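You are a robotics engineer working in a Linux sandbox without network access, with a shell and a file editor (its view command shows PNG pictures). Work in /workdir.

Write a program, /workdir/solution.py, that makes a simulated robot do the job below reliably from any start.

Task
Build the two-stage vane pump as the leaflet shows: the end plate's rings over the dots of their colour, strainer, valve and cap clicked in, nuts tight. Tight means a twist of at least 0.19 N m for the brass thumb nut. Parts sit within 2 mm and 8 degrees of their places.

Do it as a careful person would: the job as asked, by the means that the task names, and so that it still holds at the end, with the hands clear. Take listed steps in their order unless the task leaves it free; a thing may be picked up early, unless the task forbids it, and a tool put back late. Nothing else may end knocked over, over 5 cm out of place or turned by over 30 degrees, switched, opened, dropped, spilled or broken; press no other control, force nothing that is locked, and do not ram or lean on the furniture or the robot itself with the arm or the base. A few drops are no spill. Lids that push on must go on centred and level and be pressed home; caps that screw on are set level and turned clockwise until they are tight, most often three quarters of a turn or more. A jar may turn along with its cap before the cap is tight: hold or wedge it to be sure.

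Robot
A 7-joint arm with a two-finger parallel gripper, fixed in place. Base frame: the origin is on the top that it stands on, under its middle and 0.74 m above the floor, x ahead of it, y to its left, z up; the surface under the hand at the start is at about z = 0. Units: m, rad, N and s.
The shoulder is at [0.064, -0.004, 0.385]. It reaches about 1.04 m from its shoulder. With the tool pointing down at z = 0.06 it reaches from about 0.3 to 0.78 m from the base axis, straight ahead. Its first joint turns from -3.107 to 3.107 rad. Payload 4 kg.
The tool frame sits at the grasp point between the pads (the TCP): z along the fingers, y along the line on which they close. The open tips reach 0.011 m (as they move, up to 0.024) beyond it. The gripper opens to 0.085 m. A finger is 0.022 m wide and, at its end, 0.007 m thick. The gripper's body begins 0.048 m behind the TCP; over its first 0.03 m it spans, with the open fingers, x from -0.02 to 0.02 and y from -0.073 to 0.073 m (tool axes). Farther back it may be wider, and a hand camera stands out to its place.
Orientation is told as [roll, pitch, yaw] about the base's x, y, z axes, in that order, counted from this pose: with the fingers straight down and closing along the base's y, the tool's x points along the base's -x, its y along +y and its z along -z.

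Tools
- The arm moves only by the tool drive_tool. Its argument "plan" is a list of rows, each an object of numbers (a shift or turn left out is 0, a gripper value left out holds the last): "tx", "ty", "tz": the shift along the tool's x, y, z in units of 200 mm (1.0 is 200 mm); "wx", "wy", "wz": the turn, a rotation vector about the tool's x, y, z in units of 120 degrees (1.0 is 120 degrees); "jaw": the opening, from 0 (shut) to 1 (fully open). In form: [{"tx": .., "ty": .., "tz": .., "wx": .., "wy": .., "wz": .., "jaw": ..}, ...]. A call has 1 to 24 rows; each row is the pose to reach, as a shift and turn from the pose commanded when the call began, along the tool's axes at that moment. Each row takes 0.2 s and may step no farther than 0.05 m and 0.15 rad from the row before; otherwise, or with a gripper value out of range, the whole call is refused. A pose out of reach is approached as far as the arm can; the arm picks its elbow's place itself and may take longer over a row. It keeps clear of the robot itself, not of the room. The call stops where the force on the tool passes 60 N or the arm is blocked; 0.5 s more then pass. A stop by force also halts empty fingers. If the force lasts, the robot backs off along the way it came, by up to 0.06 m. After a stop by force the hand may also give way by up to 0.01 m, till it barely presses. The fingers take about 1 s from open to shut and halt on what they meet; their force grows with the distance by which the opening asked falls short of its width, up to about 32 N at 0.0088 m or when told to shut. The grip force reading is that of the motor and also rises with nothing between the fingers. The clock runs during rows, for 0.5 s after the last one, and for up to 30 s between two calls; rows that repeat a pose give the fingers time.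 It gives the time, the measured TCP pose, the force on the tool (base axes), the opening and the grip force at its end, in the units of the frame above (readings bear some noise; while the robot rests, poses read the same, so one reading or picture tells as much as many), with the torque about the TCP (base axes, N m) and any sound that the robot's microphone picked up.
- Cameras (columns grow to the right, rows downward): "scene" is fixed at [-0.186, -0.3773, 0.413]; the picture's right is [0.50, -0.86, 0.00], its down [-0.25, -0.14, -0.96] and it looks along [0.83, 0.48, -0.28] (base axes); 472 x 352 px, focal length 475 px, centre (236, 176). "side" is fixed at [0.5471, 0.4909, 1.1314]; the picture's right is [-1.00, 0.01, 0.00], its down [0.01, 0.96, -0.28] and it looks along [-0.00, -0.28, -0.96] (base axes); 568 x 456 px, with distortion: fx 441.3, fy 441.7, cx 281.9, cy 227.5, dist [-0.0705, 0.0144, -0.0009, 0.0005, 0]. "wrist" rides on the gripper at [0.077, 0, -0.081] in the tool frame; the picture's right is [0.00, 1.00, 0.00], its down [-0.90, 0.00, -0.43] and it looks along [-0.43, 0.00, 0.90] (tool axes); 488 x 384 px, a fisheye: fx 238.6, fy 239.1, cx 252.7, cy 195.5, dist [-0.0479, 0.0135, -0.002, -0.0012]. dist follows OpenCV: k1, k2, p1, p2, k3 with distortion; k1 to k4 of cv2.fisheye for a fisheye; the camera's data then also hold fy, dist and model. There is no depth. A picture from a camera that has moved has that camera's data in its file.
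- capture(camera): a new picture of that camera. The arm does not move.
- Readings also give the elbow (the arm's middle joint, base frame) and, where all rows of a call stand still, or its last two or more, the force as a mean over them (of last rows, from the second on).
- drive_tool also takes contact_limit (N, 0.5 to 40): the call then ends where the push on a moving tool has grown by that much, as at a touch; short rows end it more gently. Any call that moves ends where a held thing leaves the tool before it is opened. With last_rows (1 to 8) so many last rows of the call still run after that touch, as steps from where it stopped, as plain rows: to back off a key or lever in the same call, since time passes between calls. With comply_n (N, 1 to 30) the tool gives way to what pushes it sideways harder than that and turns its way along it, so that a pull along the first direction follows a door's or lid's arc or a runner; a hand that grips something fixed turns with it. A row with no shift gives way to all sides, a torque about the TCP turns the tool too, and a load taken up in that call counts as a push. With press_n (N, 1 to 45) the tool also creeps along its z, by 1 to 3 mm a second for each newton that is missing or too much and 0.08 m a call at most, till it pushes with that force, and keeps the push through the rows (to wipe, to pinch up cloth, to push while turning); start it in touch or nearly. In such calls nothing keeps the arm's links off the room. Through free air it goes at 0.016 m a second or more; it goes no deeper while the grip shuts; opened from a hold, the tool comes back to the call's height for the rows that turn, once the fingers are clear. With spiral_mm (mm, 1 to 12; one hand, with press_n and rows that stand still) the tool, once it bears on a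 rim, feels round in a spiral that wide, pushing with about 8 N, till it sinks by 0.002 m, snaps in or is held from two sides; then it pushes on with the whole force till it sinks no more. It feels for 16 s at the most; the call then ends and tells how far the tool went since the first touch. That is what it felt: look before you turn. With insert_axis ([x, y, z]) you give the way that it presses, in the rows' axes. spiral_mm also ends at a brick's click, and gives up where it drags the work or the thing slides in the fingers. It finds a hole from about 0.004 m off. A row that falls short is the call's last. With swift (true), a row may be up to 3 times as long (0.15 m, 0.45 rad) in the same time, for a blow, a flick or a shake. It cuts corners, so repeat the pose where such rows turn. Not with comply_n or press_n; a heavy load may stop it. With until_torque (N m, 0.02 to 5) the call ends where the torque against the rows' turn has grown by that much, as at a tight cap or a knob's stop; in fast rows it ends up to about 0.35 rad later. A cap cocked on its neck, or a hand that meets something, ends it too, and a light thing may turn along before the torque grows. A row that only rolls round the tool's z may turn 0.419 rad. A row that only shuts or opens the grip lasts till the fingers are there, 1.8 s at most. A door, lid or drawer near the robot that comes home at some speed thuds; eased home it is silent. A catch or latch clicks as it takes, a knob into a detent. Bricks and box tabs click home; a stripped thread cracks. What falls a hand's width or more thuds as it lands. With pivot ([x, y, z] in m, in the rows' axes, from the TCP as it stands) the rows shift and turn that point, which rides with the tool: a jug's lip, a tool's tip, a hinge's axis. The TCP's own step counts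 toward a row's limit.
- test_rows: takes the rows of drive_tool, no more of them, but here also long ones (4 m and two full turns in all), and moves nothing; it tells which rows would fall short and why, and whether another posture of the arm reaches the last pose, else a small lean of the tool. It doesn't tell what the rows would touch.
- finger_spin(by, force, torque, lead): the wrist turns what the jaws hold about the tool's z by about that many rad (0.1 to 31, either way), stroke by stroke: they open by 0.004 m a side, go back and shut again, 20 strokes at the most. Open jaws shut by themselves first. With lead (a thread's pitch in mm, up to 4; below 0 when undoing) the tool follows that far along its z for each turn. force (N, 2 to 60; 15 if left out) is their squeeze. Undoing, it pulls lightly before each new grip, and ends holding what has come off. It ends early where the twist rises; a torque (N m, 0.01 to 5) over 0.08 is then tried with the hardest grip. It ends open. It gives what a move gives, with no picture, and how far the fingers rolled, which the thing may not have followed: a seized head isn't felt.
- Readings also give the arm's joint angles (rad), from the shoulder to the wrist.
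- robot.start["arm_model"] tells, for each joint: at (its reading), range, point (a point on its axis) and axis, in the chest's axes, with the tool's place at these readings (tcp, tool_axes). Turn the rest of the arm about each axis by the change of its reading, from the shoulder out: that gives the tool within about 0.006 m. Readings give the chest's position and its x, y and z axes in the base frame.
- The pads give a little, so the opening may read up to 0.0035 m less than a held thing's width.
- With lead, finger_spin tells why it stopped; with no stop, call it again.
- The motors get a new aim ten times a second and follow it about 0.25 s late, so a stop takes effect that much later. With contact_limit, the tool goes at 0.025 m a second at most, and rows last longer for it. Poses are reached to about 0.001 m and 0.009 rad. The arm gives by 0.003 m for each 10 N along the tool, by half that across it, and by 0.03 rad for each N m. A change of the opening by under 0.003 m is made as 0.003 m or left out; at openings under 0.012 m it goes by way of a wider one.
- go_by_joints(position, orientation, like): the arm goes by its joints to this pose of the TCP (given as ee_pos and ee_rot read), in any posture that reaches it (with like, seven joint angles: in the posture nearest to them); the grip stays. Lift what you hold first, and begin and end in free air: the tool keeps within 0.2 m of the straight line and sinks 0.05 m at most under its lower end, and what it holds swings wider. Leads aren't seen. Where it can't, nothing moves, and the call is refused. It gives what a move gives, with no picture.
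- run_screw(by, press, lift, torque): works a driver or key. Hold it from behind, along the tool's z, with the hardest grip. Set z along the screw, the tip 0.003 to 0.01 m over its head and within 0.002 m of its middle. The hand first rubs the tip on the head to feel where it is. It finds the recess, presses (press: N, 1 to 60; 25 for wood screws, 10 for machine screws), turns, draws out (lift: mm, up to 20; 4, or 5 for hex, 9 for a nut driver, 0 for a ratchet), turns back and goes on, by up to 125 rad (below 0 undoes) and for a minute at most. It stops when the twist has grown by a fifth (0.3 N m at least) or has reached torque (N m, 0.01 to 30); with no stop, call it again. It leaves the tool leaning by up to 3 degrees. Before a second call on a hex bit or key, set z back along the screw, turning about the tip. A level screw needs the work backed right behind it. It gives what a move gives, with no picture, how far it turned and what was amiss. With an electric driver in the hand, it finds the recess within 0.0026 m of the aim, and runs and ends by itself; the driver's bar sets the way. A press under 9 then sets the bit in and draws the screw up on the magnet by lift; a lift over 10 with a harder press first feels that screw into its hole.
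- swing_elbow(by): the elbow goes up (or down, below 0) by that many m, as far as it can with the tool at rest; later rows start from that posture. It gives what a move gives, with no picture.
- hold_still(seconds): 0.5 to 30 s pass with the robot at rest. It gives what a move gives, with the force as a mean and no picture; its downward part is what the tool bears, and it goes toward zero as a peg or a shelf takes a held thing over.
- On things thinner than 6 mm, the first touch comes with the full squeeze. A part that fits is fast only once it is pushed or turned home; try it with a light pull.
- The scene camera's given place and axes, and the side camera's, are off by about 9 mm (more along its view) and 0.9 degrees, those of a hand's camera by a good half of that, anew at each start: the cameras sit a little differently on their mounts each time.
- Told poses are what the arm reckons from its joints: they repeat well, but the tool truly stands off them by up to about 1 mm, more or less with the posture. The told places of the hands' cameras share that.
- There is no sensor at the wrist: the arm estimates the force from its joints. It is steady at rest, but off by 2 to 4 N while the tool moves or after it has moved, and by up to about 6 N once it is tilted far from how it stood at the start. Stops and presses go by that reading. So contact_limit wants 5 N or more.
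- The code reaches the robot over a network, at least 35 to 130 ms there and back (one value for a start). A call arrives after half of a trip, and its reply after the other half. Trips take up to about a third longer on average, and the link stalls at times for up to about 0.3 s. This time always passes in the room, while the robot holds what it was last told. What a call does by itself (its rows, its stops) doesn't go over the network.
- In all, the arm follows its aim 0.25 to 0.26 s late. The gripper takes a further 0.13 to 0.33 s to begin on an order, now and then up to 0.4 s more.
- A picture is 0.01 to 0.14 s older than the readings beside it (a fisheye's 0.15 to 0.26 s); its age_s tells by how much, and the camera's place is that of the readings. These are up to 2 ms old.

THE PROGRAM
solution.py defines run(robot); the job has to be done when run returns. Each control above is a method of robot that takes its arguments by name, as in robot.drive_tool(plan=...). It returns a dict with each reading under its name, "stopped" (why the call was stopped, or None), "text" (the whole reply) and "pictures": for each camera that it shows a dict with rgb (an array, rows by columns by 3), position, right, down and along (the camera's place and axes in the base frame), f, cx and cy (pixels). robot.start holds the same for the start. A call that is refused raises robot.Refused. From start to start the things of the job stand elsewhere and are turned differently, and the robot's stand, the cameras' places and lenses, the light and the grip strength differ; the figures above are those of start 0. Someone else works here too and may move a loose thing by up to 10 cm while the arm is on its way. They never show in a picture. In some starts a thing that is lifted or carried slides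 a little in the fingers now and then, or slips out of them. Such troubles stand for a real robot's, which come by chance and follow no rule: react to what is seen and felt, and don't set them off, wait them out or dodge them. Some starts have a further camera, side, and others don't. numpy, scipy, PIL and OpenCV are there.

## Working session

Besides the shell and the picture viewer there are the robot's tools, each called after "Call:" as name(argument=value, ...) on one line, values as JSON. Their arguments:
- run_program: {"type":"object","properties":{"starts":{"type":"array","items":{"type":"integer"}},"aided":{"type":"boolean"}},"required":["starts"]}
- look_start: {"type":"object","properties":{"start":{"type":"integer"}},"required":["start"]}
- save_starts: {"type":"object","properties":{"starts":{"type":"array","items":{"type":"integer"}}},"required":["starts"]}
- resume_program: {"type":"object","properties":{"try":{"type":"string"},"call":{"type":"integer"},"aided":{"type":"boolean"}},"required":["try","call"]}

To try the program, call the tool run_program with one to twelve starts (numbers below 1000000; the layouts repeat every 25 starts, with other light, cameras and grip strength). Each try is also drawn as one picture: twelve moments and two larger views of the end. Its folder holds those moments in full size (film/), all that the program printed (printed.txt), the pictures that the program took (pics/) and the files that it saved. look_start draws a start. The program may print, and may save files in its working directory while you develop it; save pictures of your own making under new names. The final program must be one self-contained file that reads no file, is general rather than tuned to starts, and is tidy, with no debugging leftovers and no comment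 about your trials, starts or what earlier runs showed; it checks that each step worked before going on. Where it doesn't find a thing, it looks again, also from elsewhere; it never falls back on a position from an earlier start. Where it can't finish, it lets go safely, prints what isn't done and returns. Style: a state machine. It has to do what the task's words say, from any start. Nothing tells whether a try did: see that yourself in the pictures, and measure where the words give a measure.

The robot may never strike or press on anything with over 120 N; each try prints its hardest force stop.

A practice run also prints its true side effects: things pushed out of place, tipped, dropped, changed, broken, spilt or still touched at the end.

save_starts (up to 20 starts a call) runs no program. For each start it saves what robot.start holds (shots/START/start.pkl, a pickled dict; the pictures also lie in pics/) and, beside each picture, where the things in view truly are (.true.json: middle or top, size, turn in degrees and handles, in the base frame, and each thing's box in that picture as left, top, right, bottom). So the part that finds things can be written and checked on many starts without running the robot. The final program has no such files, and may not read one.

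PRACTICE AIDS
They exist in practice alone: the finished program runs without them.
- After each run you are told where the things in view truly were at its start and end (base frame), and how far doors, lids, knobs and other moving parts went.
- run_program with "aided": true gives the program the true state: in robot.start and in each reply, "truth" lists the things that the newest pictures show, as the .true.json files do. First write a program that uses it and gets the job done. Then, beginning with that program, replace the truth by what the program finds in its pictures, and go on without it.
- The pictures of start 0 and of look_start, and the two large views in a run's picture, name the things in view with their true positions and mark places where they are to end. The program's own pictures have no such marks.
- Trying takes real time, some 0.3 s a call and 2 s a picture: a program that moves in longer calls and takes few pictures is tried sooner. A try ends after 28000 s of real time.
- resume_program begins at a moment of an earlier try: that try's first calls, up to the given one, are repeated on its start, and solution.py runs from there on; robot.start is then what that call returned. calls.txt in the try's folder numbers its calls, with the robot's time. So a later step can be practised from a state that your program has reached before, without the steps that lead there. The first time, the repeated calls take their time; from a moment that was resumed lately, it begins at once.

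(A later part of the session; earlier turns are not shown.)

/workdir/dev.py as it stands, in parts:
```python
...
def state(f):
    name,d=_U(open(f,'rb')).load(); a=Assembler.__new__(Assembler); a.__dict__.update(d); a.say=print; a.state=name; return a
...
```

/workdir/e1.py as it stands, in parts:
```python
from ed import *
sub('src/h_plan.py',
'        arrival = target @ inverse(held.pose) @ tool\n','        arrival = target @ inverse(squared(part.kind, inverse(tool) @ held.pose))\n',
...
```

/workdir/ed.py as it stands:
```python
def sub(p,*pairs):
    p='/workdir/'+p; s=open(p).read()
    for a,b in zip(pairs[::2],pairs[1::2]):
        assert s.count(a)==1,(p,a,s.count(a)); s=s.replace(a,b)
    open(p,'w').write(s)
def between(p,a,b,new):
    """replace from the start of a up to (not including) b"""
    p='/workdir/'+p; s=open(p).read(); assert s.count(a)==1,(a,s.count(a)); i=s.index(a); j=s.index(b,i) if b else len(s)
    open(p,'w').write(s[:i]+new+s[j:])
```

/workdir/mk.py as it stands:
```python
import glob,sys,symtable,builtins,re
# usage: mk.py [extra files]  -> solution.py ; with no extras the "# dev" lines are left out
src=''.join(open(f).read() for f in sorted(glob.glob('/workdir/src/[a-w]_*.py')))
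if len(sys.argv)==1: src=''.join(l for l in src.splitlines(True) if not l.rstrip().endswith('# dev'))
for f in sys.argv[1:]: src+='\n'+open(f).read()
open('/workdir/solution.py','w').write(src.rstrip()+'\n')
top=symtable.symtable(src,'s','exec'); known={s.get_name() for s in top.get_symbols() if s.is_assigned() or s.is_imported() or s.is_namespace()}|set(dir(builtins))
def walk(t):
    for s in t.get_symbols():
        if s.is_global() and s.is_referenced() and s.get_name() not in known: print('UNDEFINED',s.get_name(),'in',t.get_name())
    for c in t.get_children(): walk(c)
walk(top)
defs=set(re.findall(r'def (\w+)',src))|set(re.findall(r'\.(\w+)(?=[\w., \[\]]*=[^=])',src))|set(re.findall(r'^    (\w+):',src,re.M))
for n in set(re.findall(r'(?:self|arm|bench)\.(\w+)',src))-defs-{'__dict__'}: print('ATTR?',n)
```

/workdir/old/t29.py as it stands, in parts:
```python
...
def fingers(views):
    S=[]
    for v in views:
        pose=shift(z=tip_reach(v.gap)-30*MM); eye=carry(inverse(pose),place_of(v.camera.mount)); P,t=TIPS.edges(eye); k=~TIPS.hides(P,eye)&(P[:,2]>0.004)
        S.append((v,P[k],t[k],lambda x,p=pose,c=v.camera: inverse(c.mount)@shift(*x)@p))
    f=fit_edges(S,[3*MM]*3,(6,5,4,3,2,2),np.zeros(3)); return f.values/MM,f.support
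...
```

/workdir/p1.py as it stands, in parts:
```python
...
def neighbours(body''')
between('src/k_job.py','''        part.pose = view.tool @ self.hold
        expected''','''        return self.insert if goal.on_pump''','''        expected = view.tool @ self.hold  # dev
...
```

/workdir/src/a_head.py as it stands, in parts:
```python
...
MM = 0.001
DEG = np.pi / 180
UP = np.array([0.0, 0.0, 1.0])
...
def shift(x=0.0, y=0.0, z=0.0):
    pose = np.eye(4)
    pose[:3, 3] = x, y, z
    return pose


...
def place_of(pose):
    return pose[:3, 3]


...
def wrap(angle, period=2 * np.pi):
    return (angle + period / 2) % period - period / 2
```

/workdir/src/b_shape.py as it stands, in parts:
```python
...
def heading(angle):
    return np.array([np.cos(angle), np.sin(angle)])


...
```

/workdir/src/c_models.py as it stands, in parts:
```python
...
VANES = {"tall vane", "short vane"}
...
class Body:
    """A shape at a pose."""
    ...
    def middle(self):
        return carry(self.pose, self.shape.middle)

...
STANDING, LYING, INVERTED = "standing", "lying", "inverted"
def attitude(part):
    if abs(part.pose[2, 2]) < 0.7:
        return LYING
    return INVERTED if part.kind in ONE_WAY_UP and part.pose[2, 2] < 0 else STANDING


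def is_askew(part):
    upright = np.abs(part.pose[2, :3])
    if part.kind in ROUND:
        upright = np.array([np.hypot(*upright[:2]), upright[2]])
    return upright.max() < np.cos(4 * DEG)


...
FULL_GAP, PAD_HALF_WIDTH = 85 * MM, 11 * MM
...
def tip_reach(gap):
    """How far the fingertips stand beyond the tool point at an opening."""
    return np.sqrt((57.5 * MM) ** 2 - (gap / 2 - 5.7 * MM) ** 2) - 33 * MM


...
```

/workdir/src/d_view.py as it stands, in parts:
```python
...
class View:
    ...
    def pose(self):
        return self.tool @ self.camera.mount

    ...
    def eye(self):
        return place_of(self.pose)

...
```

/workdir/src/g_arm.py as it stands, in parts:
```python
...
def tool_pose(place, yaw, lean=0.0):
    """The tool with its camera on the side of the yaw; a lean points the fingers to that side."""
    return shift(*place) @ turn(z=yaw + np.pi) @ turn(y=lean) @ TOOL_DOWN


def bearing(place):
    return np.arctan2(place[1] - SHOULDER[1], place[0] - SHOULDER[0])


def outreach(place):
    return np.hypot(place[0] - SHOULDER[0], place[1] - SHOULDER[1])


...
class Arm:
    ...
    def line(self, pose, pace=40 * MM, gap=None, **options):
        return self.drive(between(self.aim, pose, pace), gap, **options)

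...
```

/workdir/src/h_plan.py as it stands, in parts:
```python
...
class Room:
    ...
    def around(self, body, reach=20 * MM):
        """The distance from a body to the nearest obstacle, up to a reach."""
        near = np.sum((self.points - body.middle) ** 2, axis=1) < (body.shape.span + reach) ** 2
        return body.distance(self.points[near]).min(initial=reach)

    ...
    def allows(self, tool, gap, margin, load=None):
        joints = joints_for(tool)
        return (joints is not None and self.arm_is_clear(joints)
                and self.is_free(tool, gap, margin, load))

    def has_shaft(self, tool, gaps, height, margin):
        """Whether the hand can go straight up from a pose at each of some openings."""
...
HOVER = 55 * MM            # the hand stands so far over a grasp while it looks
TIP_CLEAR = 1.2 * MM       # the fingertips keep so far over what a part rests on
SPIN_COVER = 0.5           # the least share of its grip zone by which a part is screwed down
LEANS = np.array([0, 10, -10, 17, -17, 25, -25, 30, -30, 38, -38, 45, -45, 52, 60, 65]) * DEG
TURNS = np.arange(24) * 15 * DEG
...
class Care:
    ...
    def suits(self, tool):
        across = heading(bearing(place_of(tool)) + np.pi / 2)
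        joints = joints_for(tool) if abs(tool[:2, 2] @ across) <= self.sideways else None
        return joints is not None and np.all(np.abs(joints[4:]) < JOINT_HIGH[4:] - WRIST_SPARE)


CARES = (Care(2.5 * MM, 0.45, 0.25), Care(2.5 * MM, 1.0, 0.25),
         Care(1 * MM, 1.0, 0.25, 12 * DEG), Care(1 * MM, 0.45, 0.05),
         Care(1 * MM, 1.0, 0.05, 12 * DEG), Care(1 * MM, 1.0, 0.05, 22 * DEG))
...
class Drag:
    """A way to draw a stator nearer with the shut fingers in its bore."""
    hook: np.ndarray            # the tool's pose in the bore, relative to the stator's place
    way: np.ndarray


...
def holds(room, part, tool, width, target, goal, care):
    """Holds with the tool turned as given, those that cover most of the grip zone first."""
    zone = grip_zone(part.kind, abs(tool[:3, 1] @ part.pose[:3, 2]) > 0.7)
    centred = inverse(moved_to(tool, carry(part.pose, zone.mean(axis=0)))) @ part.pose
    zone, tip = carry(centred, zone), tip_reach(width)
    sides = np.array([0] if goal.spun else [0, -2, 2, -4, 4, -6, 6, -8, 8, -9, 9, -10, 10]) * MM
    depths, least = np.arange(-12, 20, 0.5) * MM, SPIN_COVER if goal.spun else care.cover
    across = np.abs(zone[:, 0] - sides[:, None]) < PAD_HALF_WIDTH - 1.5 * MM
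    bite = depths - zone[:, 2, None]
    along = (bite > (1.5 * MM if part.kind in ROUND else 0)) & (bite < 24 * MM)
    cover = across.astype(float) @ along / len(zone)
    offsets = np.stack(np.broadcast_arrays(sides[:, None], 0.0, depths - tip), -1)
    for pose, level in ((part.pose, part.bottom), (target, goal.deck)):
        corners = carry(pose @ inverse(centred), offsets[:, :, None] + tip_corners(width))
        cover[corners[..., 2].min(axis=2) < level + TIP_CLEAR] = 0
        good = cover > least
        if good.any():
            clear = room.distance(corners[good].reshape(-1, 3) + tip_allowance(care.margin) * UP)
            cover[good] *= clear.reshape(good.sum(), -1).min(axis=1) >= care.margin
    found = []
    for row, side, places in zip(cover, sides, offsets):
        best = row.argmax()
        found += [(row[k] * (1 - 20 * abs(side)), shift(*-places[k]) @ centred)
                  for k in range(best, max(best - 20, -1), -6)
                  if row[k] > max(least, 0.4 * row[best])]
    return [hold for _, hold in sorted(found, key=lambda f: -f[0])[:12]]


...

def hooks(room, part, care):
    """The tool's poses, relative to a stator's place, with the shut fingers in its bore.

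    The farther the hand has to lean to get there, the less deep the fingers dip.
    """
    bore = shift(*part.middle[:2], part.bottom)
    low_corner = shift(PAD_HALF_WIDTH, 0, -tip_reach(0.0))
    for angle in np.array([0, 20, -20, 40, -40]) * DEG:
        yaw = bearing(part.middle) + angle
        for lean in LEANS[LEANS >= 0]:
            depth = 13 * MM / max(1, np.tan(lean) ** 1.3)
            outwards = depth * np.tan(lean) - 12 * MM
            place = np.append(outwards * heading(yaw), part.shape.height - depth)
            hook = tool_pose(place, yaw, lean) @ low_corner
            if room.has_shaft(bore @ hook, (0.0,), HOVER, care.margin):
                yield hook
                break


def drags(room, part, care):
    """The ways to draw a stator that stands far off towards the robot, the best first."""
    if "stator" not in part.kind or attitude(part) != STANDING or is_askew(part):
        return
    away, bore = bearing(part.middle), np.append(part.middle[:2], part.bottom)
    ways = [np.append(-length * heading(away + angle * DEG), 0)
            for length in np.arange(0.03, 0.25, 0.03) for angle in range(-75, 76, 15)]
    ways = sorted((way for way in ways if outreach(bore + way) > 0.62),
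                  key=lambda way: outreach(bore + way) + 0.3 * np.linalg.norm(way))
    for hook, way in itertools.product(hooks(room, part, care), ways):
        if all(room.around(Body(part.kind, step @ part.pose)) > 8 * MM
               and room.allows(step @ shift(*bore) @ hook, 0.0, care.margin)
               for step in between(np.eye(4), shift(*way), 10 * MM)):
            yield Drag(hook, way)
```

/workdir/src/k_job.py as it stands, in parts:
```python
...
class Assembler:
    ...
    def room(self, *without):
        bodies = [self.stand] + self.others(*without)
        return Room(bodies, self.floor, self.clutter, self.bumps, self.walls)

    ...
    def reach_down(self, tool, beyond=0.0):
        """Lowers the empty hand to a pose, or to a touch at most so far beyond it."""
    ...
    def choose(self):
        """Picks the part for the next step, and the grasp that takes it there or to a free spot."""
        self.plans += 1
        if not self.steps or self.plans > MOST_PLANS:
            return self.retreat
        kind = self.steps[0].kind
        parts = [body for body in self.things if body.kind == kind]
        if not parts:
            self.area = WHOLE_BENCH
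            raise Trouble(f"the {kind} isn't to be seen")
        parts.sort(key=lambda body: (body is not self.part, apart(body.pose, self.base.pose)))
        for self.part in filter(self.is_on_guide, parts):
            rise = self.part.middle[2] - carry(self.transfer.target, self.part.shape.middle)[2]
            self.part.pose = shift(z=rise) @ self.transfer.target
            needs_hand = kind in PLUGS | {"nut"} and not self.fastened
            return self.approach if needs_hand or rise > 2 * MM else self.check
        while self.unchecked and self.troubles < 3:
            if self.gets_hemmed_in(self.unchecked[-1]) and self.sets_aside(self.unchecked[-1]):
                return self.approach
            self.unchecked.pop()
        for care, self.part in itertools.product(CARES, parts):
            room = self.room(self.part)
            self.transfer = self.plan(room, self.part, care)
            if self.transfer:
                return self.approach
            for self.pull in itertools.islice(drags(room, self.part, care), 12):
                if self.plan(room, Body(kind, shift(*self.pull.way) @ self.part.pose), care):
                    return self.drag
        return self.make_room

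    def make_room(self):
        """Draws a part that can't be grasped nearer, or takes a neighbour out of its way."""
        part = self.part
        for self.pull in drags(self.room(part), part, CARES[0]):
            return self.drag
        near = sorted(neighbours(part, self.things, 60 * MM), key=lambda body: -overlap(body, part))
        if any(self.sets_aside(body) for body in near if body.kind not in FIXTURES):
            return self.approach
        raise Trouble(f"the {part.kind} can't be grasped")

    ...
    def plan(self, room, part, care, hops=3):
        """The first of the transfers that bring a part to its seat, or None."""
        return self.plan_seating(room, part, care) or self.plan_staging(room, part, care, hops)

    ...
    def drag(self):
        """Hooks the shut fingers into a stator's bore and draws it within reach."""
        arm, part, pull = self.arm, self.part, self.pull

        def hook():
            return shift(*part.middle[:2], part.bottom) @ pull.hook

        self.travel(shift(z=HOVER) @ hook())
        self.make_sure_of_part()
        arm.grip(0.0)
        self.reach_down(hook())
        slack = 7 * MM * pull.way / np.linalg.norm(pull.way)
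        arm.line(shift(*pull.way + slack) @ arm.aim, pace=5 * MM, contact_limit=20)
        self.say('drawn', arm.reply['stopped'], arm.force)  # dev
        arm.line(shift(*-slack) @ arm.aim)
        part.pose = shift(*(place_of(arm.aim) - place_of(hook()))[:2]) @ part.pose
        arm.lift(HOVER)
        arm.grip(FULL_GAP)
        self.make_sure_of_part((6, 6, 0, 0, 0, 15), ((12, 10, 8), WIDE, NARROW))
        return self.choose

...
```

View /workdir/v/kv.png

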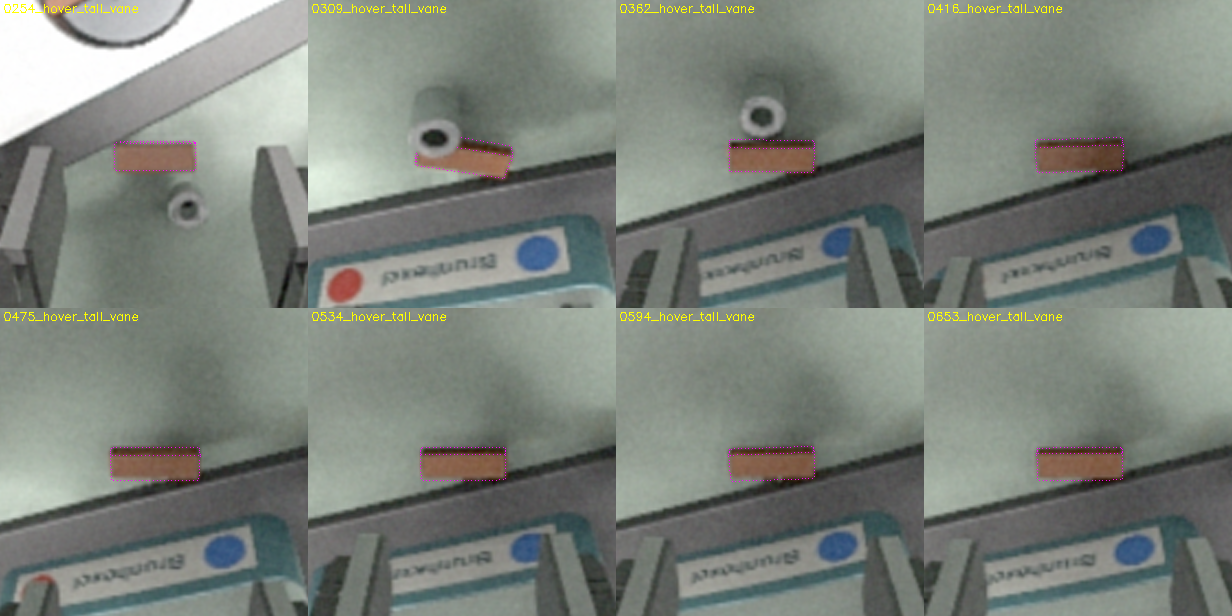

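```bash
cd /workdir && export OMP_NUM_THREADS=1; python3 - <<'E'
from ed import *
sub('src/h_plan.py','''    """A way to draw a stator nearer with the shut fingers in its bore."""
    hook: np.ndarray            # the tool's pose in the bore, relative to the stator's place
    way: np.ndarray
''','''    """A way to move a part over the bench with the shut fingers."""
    hook: np.ndarray            # the tool's pose, relative to the place under the part's middle
    way: np.ndarray
    squeeze: float = 0.0        # the tool is aimed so far into the part's top
''')
between('src/h_plan.py','def hooks(',None,'''def edge_at(place, yaw, lean):
    """The tool's pose that has the lower edge of the shut fingertips at a place."""
    return tool_pose(place, yaw, lean) @ shift(PAD_HALF_WIDTH, 0, -tip_reach(0.0))


def hooks(room, part, care):
    """The tool's poses, relative to a stator's place, with the shut fingers in its bore.

    The farther the hand has to lean to get there, the less deep the fingers dip.
    """
    bore = shift(*part.middle[:2], part.bottom)
    for angle in np.array([0, 20, -20, 40, -40]) * DEG:
        yaw = bearing(part.middle) + angle
        for lean in LEANS[LEANS >= 0]:
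            depth = 13 * MM / max(1, np.tan(lean) ** 1.3)
            outwards = depth * np.tan(lean) - 12 * MM
            hook = edge_at(np.append(outwards * heading(yaw), part.shape.height - depth), yaw, lean)
            if room.has_shaft(bore @ hook, (0.0,), HOVER, care.margin):
                yield hook
                break


def pulls(room, part, care):
    """The ways to draw a stator that stands far off towards the robot, the best first."""
    away, bore = bearing(part.middle), np.append(part.middle[:2], part.bottom)
    ways = [np.append(-length * heading(away + angle * DEG), 0)
            for length in np.arange(0.03, 0.25, 0.03) for angle in range(-75, 76, 15)]
    ways = sorted((way for way in ways if outreach(bore + way) > 0.62),
                  key=lambda way: outreach(bore + way) + 0.3 * np.linalg.norm(way))
    for hook, way in itertools.product(hooks(room, part, care), ways):
        if all(room.around(Body(part.kind, step @ part.pose)) > 8 * MM
               and room.allows(step @ shift(*bore) @ hook, 0.0, care.margin)
               for step in between(np.eye(4), shift(*way), 10 * MM)):
            yield Drag(hook, way)


def slides(room, part, care):
    """The ways to slide a flat vane out of a tight spot under the fingertips, the best first."""
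    def clearance(move):
        return room.around(Body(part.kind, move @ part.pose), 30 * MM)

    def cost(way):
        far = max(outreach(part.middle + way) - 0.7, 0)
        return far + 0.1 * np.linalg.norm(way) - clearance(shift(*way))

    place = shift(*part.middle[:2], part.bottom)
    tips = [edge_at(2 * part.shape.half[1] * UP, bearing(part.middle) + angle, lean)
            for lean in LEANS[LEANS > 0] for angle in sorted(wrap(TURNS[::2]), key=abs)]
    tips = [tip for tip in tips
            if care.suits(place @ tip) and room.has_shaft(place @ tip, (0.0,), HOVER, care.margin)]
    ways = [np.append(length * heading(angle), 0) for length in (0.03, 0.06) for angle in TURNS]
    least = min(clearance(np.eye(4)), 3 * MM) - 1 * MM
    for way in sorted((way for way in ways if cost(way) < cost(0 * UP) - 5 * MM), key=cost):
        steps = between(np.eye(4), shift(*way), 5 * MM)
        if all(clearance(step) > least for step in steps):
            for tip in tips:
                if all(room.allows(step @ place @ tip, 0.0, care.margin) for step in steps):
                    yield Drag(tip, way, squeeze=3.5 * MM)
                    break


def drags(room, part, care):
    """The ways to move a part to where it is easier to grasp, without lifting it."""
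    if "stator" in part.kind and attitude(part) == STANDING and not is_askew(part):
        return pulls(room, part, care)
    if part.kind in VANES and abs(part.pose[2, 1]) > 0.9 and part.bottom < room.floor + 10 * MM:
        return slides(room, part, care)
    return ()
''')
sub('src/k_job.py','''"""Hooks the shut fingers into a stator's bore and draws it within reach."""''','''"""Moves a part over the bench with the shut fingers, in its bore or on its top."""''',
'''        self.reach_down(hook())
''','''        self.reach_down(hook(), beyond=pull.squeeze)
        arm.line(shift(z=-pull.squeeze) @ arm.aim)
''','"""Draws a part that can\'t be grasped nearer, or takes a neighbour out of its way."""','"""Drags a part that can\'t be grasped, or takes a neighbour out of its way."""')
E
cat > t85.py <<'E'
from dev import *
for n in (249,304,357,411,529):
    a=state(f'runs/051_start104/st/{n}.pkl'); p=a.part; room=a.room(p); t=time.time()
    D=list(itertools.islice(drags(room,p,CARES[0]),3))
    print(n,'%.1fs'%(time.time()-t),[(np.degrees(np.arccos(-d.hook[2,2])).round(),(d.way@a.base.pose[:3,:3]/MM).round()) for d in D])
    if D: t=time.time(); print('  plan',bool(a.plan(room,Body(p.kind,shift(*D[0].way)@p.pose),CARES[0])),'%.1fs'%(time.time()-t))
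E
python3 t85.py
```

```text
249 0.7s []
304 0.6s []
357 0.8s [(np.float64(25.0), array([-58., -16.,   0.])), (np.float64(25.0), array([ 26., -15.,  -0.]))]
  plan False 45.8s
411 0.9s [(np.float64(17.0), array([ -0., -30.,   0.])), (np.float64(17.0), array([  8., -29.,   0.])), (np.float64(17.0), array([ -8., -29.,   0.]))]
  plan False 24.9s
529 0.9s [(np.float64(25.0), array([ -0., -30.,   0.])), (np.float64(25.0), array([  8., -29.,   0.])), (np.float64(25.0), array([ -8., -29.,   0.]))]
  plan False 48.6s
```

```bash
cd /workdir && export OMP_NUM_THREADS=1; python3 - <<'E'
from ed import *
sub('src/h_plan.py','''    cover = across.astype(float) @ along / len(zone)
''','''    cover = across.astype(float) @ along / len(zone)
    if part.kind in VANES:
        cover *= across @ (bite > LEAST_BITE).T.T
''' if False else '''    cover = across.astype(float) @ along / len(zone)
    if part.kind in VANES:
        cover *= across @ (bite > LEAST_BITE)
''','''SPIN_COVER =''','''LEAST_BITE = 2.2 * MM      # the fingertips reach at least so far past a vane's nearest edge
SPIN_COVER =''')
sub('src/h_plan.py','''    away, bore = bearing(part.middle), np.append(part.middle[:2], part.bottom)
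    ways = [np.append(-length''','''    if "stator" not in part.kind or attitude(part) != STANDING or is_askew(part):
        return
    away, bore = bearing(part.middle), np.append(part.middle[:2], part.bottom)
    ways = [np.append(-length''','''    place = shift(*part.middle[:2], part.bottom)
    tips =''','''    if part.kind not in VANES or abs(part.pose[2, 1]) < 0.9 or part.bottom > room.floor + 10 * MM:
        return
    place = shift(*part.middle[:2], part.bottom)
    tips =''')
between('src/h_plan.py','\n\ndef drags(',None,'')
sub('src/k_job.py','itertools.islice(drags(room, self.part, care), 12)','itertools.islice(pulls(room, self.part, care), 12)',
'''        part = self.part
        for self.pull in drags(self.room(part), part, CARES[0]):
            return self.drag
''','''        part, room = self.part, self.room(self.part)
        for care, drags in itertools.product(CARES[:3], (pulls, slides)):
            for self.pull in drags(room, part, care):
                return self.drag
''')
E
tail -5 src/h_plan.py; cat > t85.py <<'E'
from dev import *
for n in (194,249,304,357,529):
    a=state(f'runs/051_start104/st/{n}.pkl'); p=a.part; t=time.time(); a.pull=a.transfer=None; a.unchecked=[]
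    s=a.choose()
    if s==a.make_room: print('  make room'); s=a.make_room()
    print(n,s.__name__,a.part.kind,'%.0fs'%(time.time()-t),a.transfer and (place_of(a.transfer.hold)/MM,a.transfer.width),a.pull and (a.pull.way@a.base.pose[:3,:3]/MM).round(),flush=True)
E
timeout 570 python3 t85.py
```

```text
        if all(clearance(step) > least for step in steps):
            for tip in tips:
                if all(room.allows(step @ place @ tip, 0.0, care.margin) for step in steps):
                    yield Drag(tip, way, squeeze=3.5 * MM)
                    break
194 approach tall vane 106s (array([-8.26, -0.  , 42.24]), np.float64(0.01)) None
249 approach tall vane 169s (array([-8.  , 14.5 , 24.32]), np.float64(0.029)) None
304 approach tall vane 96s (array([ 1.27, 14.18, 27.1 ]), np.float64(0.029)) None
357 approach tall vane 168s (array([  9.01, -14.18,  23.34]), np.float64(0.029)) None
```

```bash
cd /workdir; export OMP_NUM_THREADS=1; pkill -f t85.py; python3 - <<'E'
from ed import *
sub('src/k_job.py','''        for care, self.part in itertools.product(CARES, parts):
''','''        self.part = parts[0]
        if self.troubles < 6 and self.room(self.part).around(self.part) < 12 * MM:
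            for self.pull in slides(self.room(self.part), self.part, CARES[0]):
                return self.drag
        for care, self.part in itertools.product(CARES, parts):
''')
E
sed -n '/def choose/,/def gets_hemmed_in/p' src/k_job.py; python3 mk.py x_tab.py x_dev.py; cat > resume.json <<'E'
["051_start104",411,"a.troubles=2; a.robot.limit=a.robot.n+110","choose"]
E
```

```text
    def choose(self):
        """Picks the part for the next step, and the grasp that takes it there or to a free spot."""
        self.plans += 1
        if not self.steps or self.plans > MOST_PLANS:
            return self.retreat
        kind = self.steps[0].kind
        parts = [body for body in self.things if body.kind == kind]
        if not parts:
            self.area = WHOLE_BENCH
            raise Trouble(f"the {kind} isn't to be seen")
        parts.sort(key=lambda body: (body is not self.part, apart(body.pose, self.base.pose)))
        for self.part in filter(self.is_on_guide, parts):
            rise = self.part.middle[2] - carry(self.transfer.target, self.part.shape.middle)[2]
            self.part.pose = shift(z=rise) @ self.transfer.target
            needs_hand = kind in PLUGS | {"nut"} and not self.fastened
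            return self.approach if needs_hand or rise > 2 * MM else self.check
        while self.unchecked and self.troubles < 3:
            if self.gets_hemmed_in(self.unchecked[-1]) and self.sets_aside(self.unchecked[-1]):
                return self.approach
            self.unchecked.pop()
        self.part = parts[0]
        if self.troubles < 6 and self.room(self.part).around(self.part) < 12 * MM:
            for self.pull in slides(self.room(self.part), self.part, CARES[0]):
                return self.drag
        for care, self.part in itertools.product(CARES, parts):
            room = self.room(self.part)
            self.transfer = self.plan(room, self.part, care)
            if self.transfer:
                return self.approach
            for self.pull in itertools.islice(pulls(room, self.part, care), 12):
                if self.plan(room, Body(kind, shift(*self.pull.way) @ self.part.pose), care):
                    return self.drag
        return self.make_room

    def make_room(self):
        """Drags a part that can't be grasped, or takes a neighbour out of its way."""
        part, room = self.part, self.room(self.part)
        for care, drags in itertools.product(CARES[:3], (pulls, slides)):
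            for self.pull in drags(room, part, care):
                return self.drag
        near = sorted(neighbours(part, self.things, 60 * MM), key=lambda body: -overlap(body, part))
        if any(self.sets_aside(body) for body in near if body.kind not in FIXTURES):
            return self.approach
        raise Trouble(f"the {part.kind} can't be grasped")

    def gets_hemmed_in(self, part):
ATTR? astype
```

Call:
resume_program(try="051_start104", call=411)

```text
start 104: the program ran to its end; ended at 1076 s after 111 calls; force stops 0; side effects: none; picture: runs/052_start104/film.png
truly, at the start (base frame, m): tall stator middle [0.632, 0.171, 0.015], turned -40.0 degrees; tall rotor middle [0.545, 0.399, 0.015], turned 42.0 degrees; tall vane middle [0.614, 0.345, 0.023], turned -131.0 degrees; middle plate middle [0.357, -0.031, 0.016], turned -157.0 degrees; short stator middle [0.722, 0.499, 0.009], turned -72.0 degrees; short rotor middle [0.749, 0.171, 0.009], turned -80.0 degrees; short vane middle [0.38, 0.123, 0.009], turned -105.0 degrees; end plate middle [0.392, -0.114, 0.017], turned -157.0 degrees; steel spacer middle [0.444, 0.199, 0.008], turned -83.0 degrees; steel spacer middle [0.509, 0.005, 0.008], turned 72.0 degrees; inlet strainer middle [0.391, 0.161, 0.009], turned -11.0 degrees; exhaust valve middle [0.565, 0.07, 0.009], turned 84.0 degrees; shaft cap middle [0.427, 0.076, 0.017], turned 26.0 degrees; brass thumb nut middle [0.46, 0.013, 0.007], turned 56.0 degrees; brass thumb nut middle [0.293, -0.167, 0.007], turned 78.0 degrees
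truly, at the end (base frame, m): tall stator middle [0.488, 0.134, 0.053], turned 45.0 degrees; tall rotor middle [0.486, 0.136, 0.053], turned 45.0 degrees; tall vane middle [0.497, 0.146, 0.053], turned -135.0 degrees; middle plate middle [0.488, 0.134, 0.072], turned -135.0 degrees; short stator middle [0.722, 0.499, 0.009], turned -72.0 degrees; short rotor middle [0.749, 0.171, 0.009], turned -80.0 degrees; short vane middle [0.38, 0.123, 0.009], turned -105.0 degrees; short vane middle [0.681, 0.271, 0.009], turned 43.0 degrees; end plate middle [0.392, -0.114, 0.017], turned -157.0 degrees; steel spacer middle [0.418, 0.278, 0.008], turned 110.0 degrees; steel spacer middle [0.509, 0.005, 0.008], turned 72.0 degrees; inlet strainer middle [0.391, 0.161, 0.009], turned -11.0 degrees; exhaust valve middle [0.565, 0.07, 0.009], turned 84.0 degrees; shaft cap middle [0.427, 0.076, 0.017], turned 26.0 degrees; brass thumb nut middle [0.46, 0.013, 0.007], turned 56.0 degrees; brass thumb nut middle [0.293, -0.167, 0.007], turned 78.0 degrees
approach: call limit
EXC SystemError: call limit
```

```bash
cd /workdir && ls runs | tail -2; grep -v "^  File\|^    \|^Trace" runs/052_start104/log.txt | cut -c1-170 | head -50
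```

```text
051_start112
052_start104
choose [411 804s real 139 cpu 0] tall vane
drag [411 804s real 150 cpu 11] tall vane
   [415 824s] shown 0.96 1
   [415 824s] hover tall vane sup 0.67 n 87 merit 0.55 [ 0.1  0.7 -0. ] [0.  0.  2.1] 
   [420 833s] drawn None [ 3.7 -1.5 11.2]
   [425 838s] shown 1.00 1
   [425 838s] hover tall vane sup 0.67 n 96 merit 0.58 [-0.4  3.8 -0. ] [-0.  -0.  -0.1] 
choose [425 838s real 159 cpu 12] tall vane
approach [425 838s real 247 cpu 101] tall vane
   [425 838s] plan tall vane hold [ -0.   -14.5   23.32] up [-0.  1. -0.] False 0.047
   [429 882s] shown 1.00 1
   [429 882s] hover tall vane sup 0.87 n 96 merit 0.76 [ 0.1 -1.2  0. ] [-0.  -0.  -0.2] 
grasp [429 882s real 255 cpu 101] tall vane
   [432 888s] gripped 29.2/29.0 34.2 [ -0.39 -14.5   19.1 ] [0.  0.5 4.4]
bring [434 891s real 257 cpu 101] tall vane
   [438 901s] hand tall vane sup 0.79 n 66  [ 0.1 -0.   1.4] [-0.   1.2  0. ] 
set_down [438 901s real 262 cpu 101] tall vane
   [440 904s] set down 0.9539652043971569 [ 0.4 -1.1  0.6]
choose [442 906s real 263 cpu 101] tall vane
approach [442 906s real 331 cpu 169] tall vane
   [442 906s] plan tall vane hold [-1.75  0.   38.05] up [-0.5   0.   -0.87] False 0.028
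   [448 947s] shown 1.00 1
   [448 947s] hover tall vane sup 0.72 n 82 merit 0.61 [ 1.4  0.1 -0. ] [-0.  -0.  -0.6] 
grasp [448 947s real 339 cpu 170] tall vane
   [450 952s] touch -1.7475523208888704 [ 0.2 -1.9  0.7]
   [452 954s] gripped 10.5/10.0 33.6 [-1.32  0.   37.43] [ 0.2 -1.5 -0.6]
bring [454 956s real 341 cpu 170] tall vane
   [459 968s] hand tall vane sup 0.71 n 39  [ 1.  -0.5  1.8] [ 0.   0.1 -0. ] 
set_down [459 968s real 347 cpu 170] tall vane
   [461 972s] set down 0.4991564334650562 [2.4 0.8 2.5]
choose [463 974s real 348 cpu 170] tall vane
approach [463 974s real 350 cpu 172] tall vane
   [463 974s] plan tall vane hold [ 4.    0.   41.41] up [-0.  0. -1.] True 0.023
   [467 982s] shown 1.00 1
   [467 982s] hover tall vane sup 0.81 n 84 merit 0.56 [ 0.2  0.5 -0. ] [0.  0.  1.3] 
grasp [467 982s real 352 cpu 172] tall vane
   [470 988s] gripped 4.8/4.9 31.4 [ 4.17  0.   41.55] [0.1 0.8 1.4]
bring [472 990s real 354 cpu 172] tall vane
   [476 1001s] hand tall vane sup 0.91 n 32  [-0.5 -0.6 -0.4] [ 0.  -0.8 -0. ] 
insert [476 1001s real 360 cpu 173] tall vane
   [481 1006s] settled [-0.6  0.2 19. ] [ 0.5 -0.2  1.2]
   [482 1007s] down [-0.6 -0.3 -0.9] [0.5 0.4 0.6] 
release [482 1007s real 362 cpu 173] tall vane
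check [484 1009s real 362 cpu 173] tall vane
   [487 1012s] slot False 1
   [496 1033s] slot True 3
tick_off [496 1033s real 370 cpu 174] tall vane
choose [496 1033s real 370 cpu 174] middle plate
approach [496 1033s real 371 cpu 175] middle plate
   [496 1033s] plan middle plate hold [-0.    0.01 21.95] up [ 0. -0. -1.] True 0.072
```

```bash
cd /workdir; rm -f resume.json; export OMP_NUM_THREADS=1; python3 - <<'E'
from ed import *
s=open('/workdir/src/k_job.py').read()
if 'self.part = parts[0]\n        if self.troubles < 6' in s:
    sub('src/k_job.py','''        self.part = parts[0]
        if self.troubles < 6 and self.room(self.part).around(self.part) < 12 * MM:
            for self.pull in slides(self.room(self.part), self.part, CARES[0]):
                return self.drag
''','''        self.part, room = parts[0], self.room(parts[0])
        if self.troubles < 6 and room.around(self.part) < 12 * MM:
            for self.pull in slides(room, self.part, CARES[0]):
                return self.drag
''')
E
grep -n "parts\[0\]" src/k_job.py; python3 mk.py x_tab.py x_dev.py; cp -r src old/src_052; ls resume.json 2>&1
```

```text
316:        self.part, room = parts[0], self.room(parts[0])
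ATTR? astype
ls: cannot access 'resume.json': No such file or directory
```

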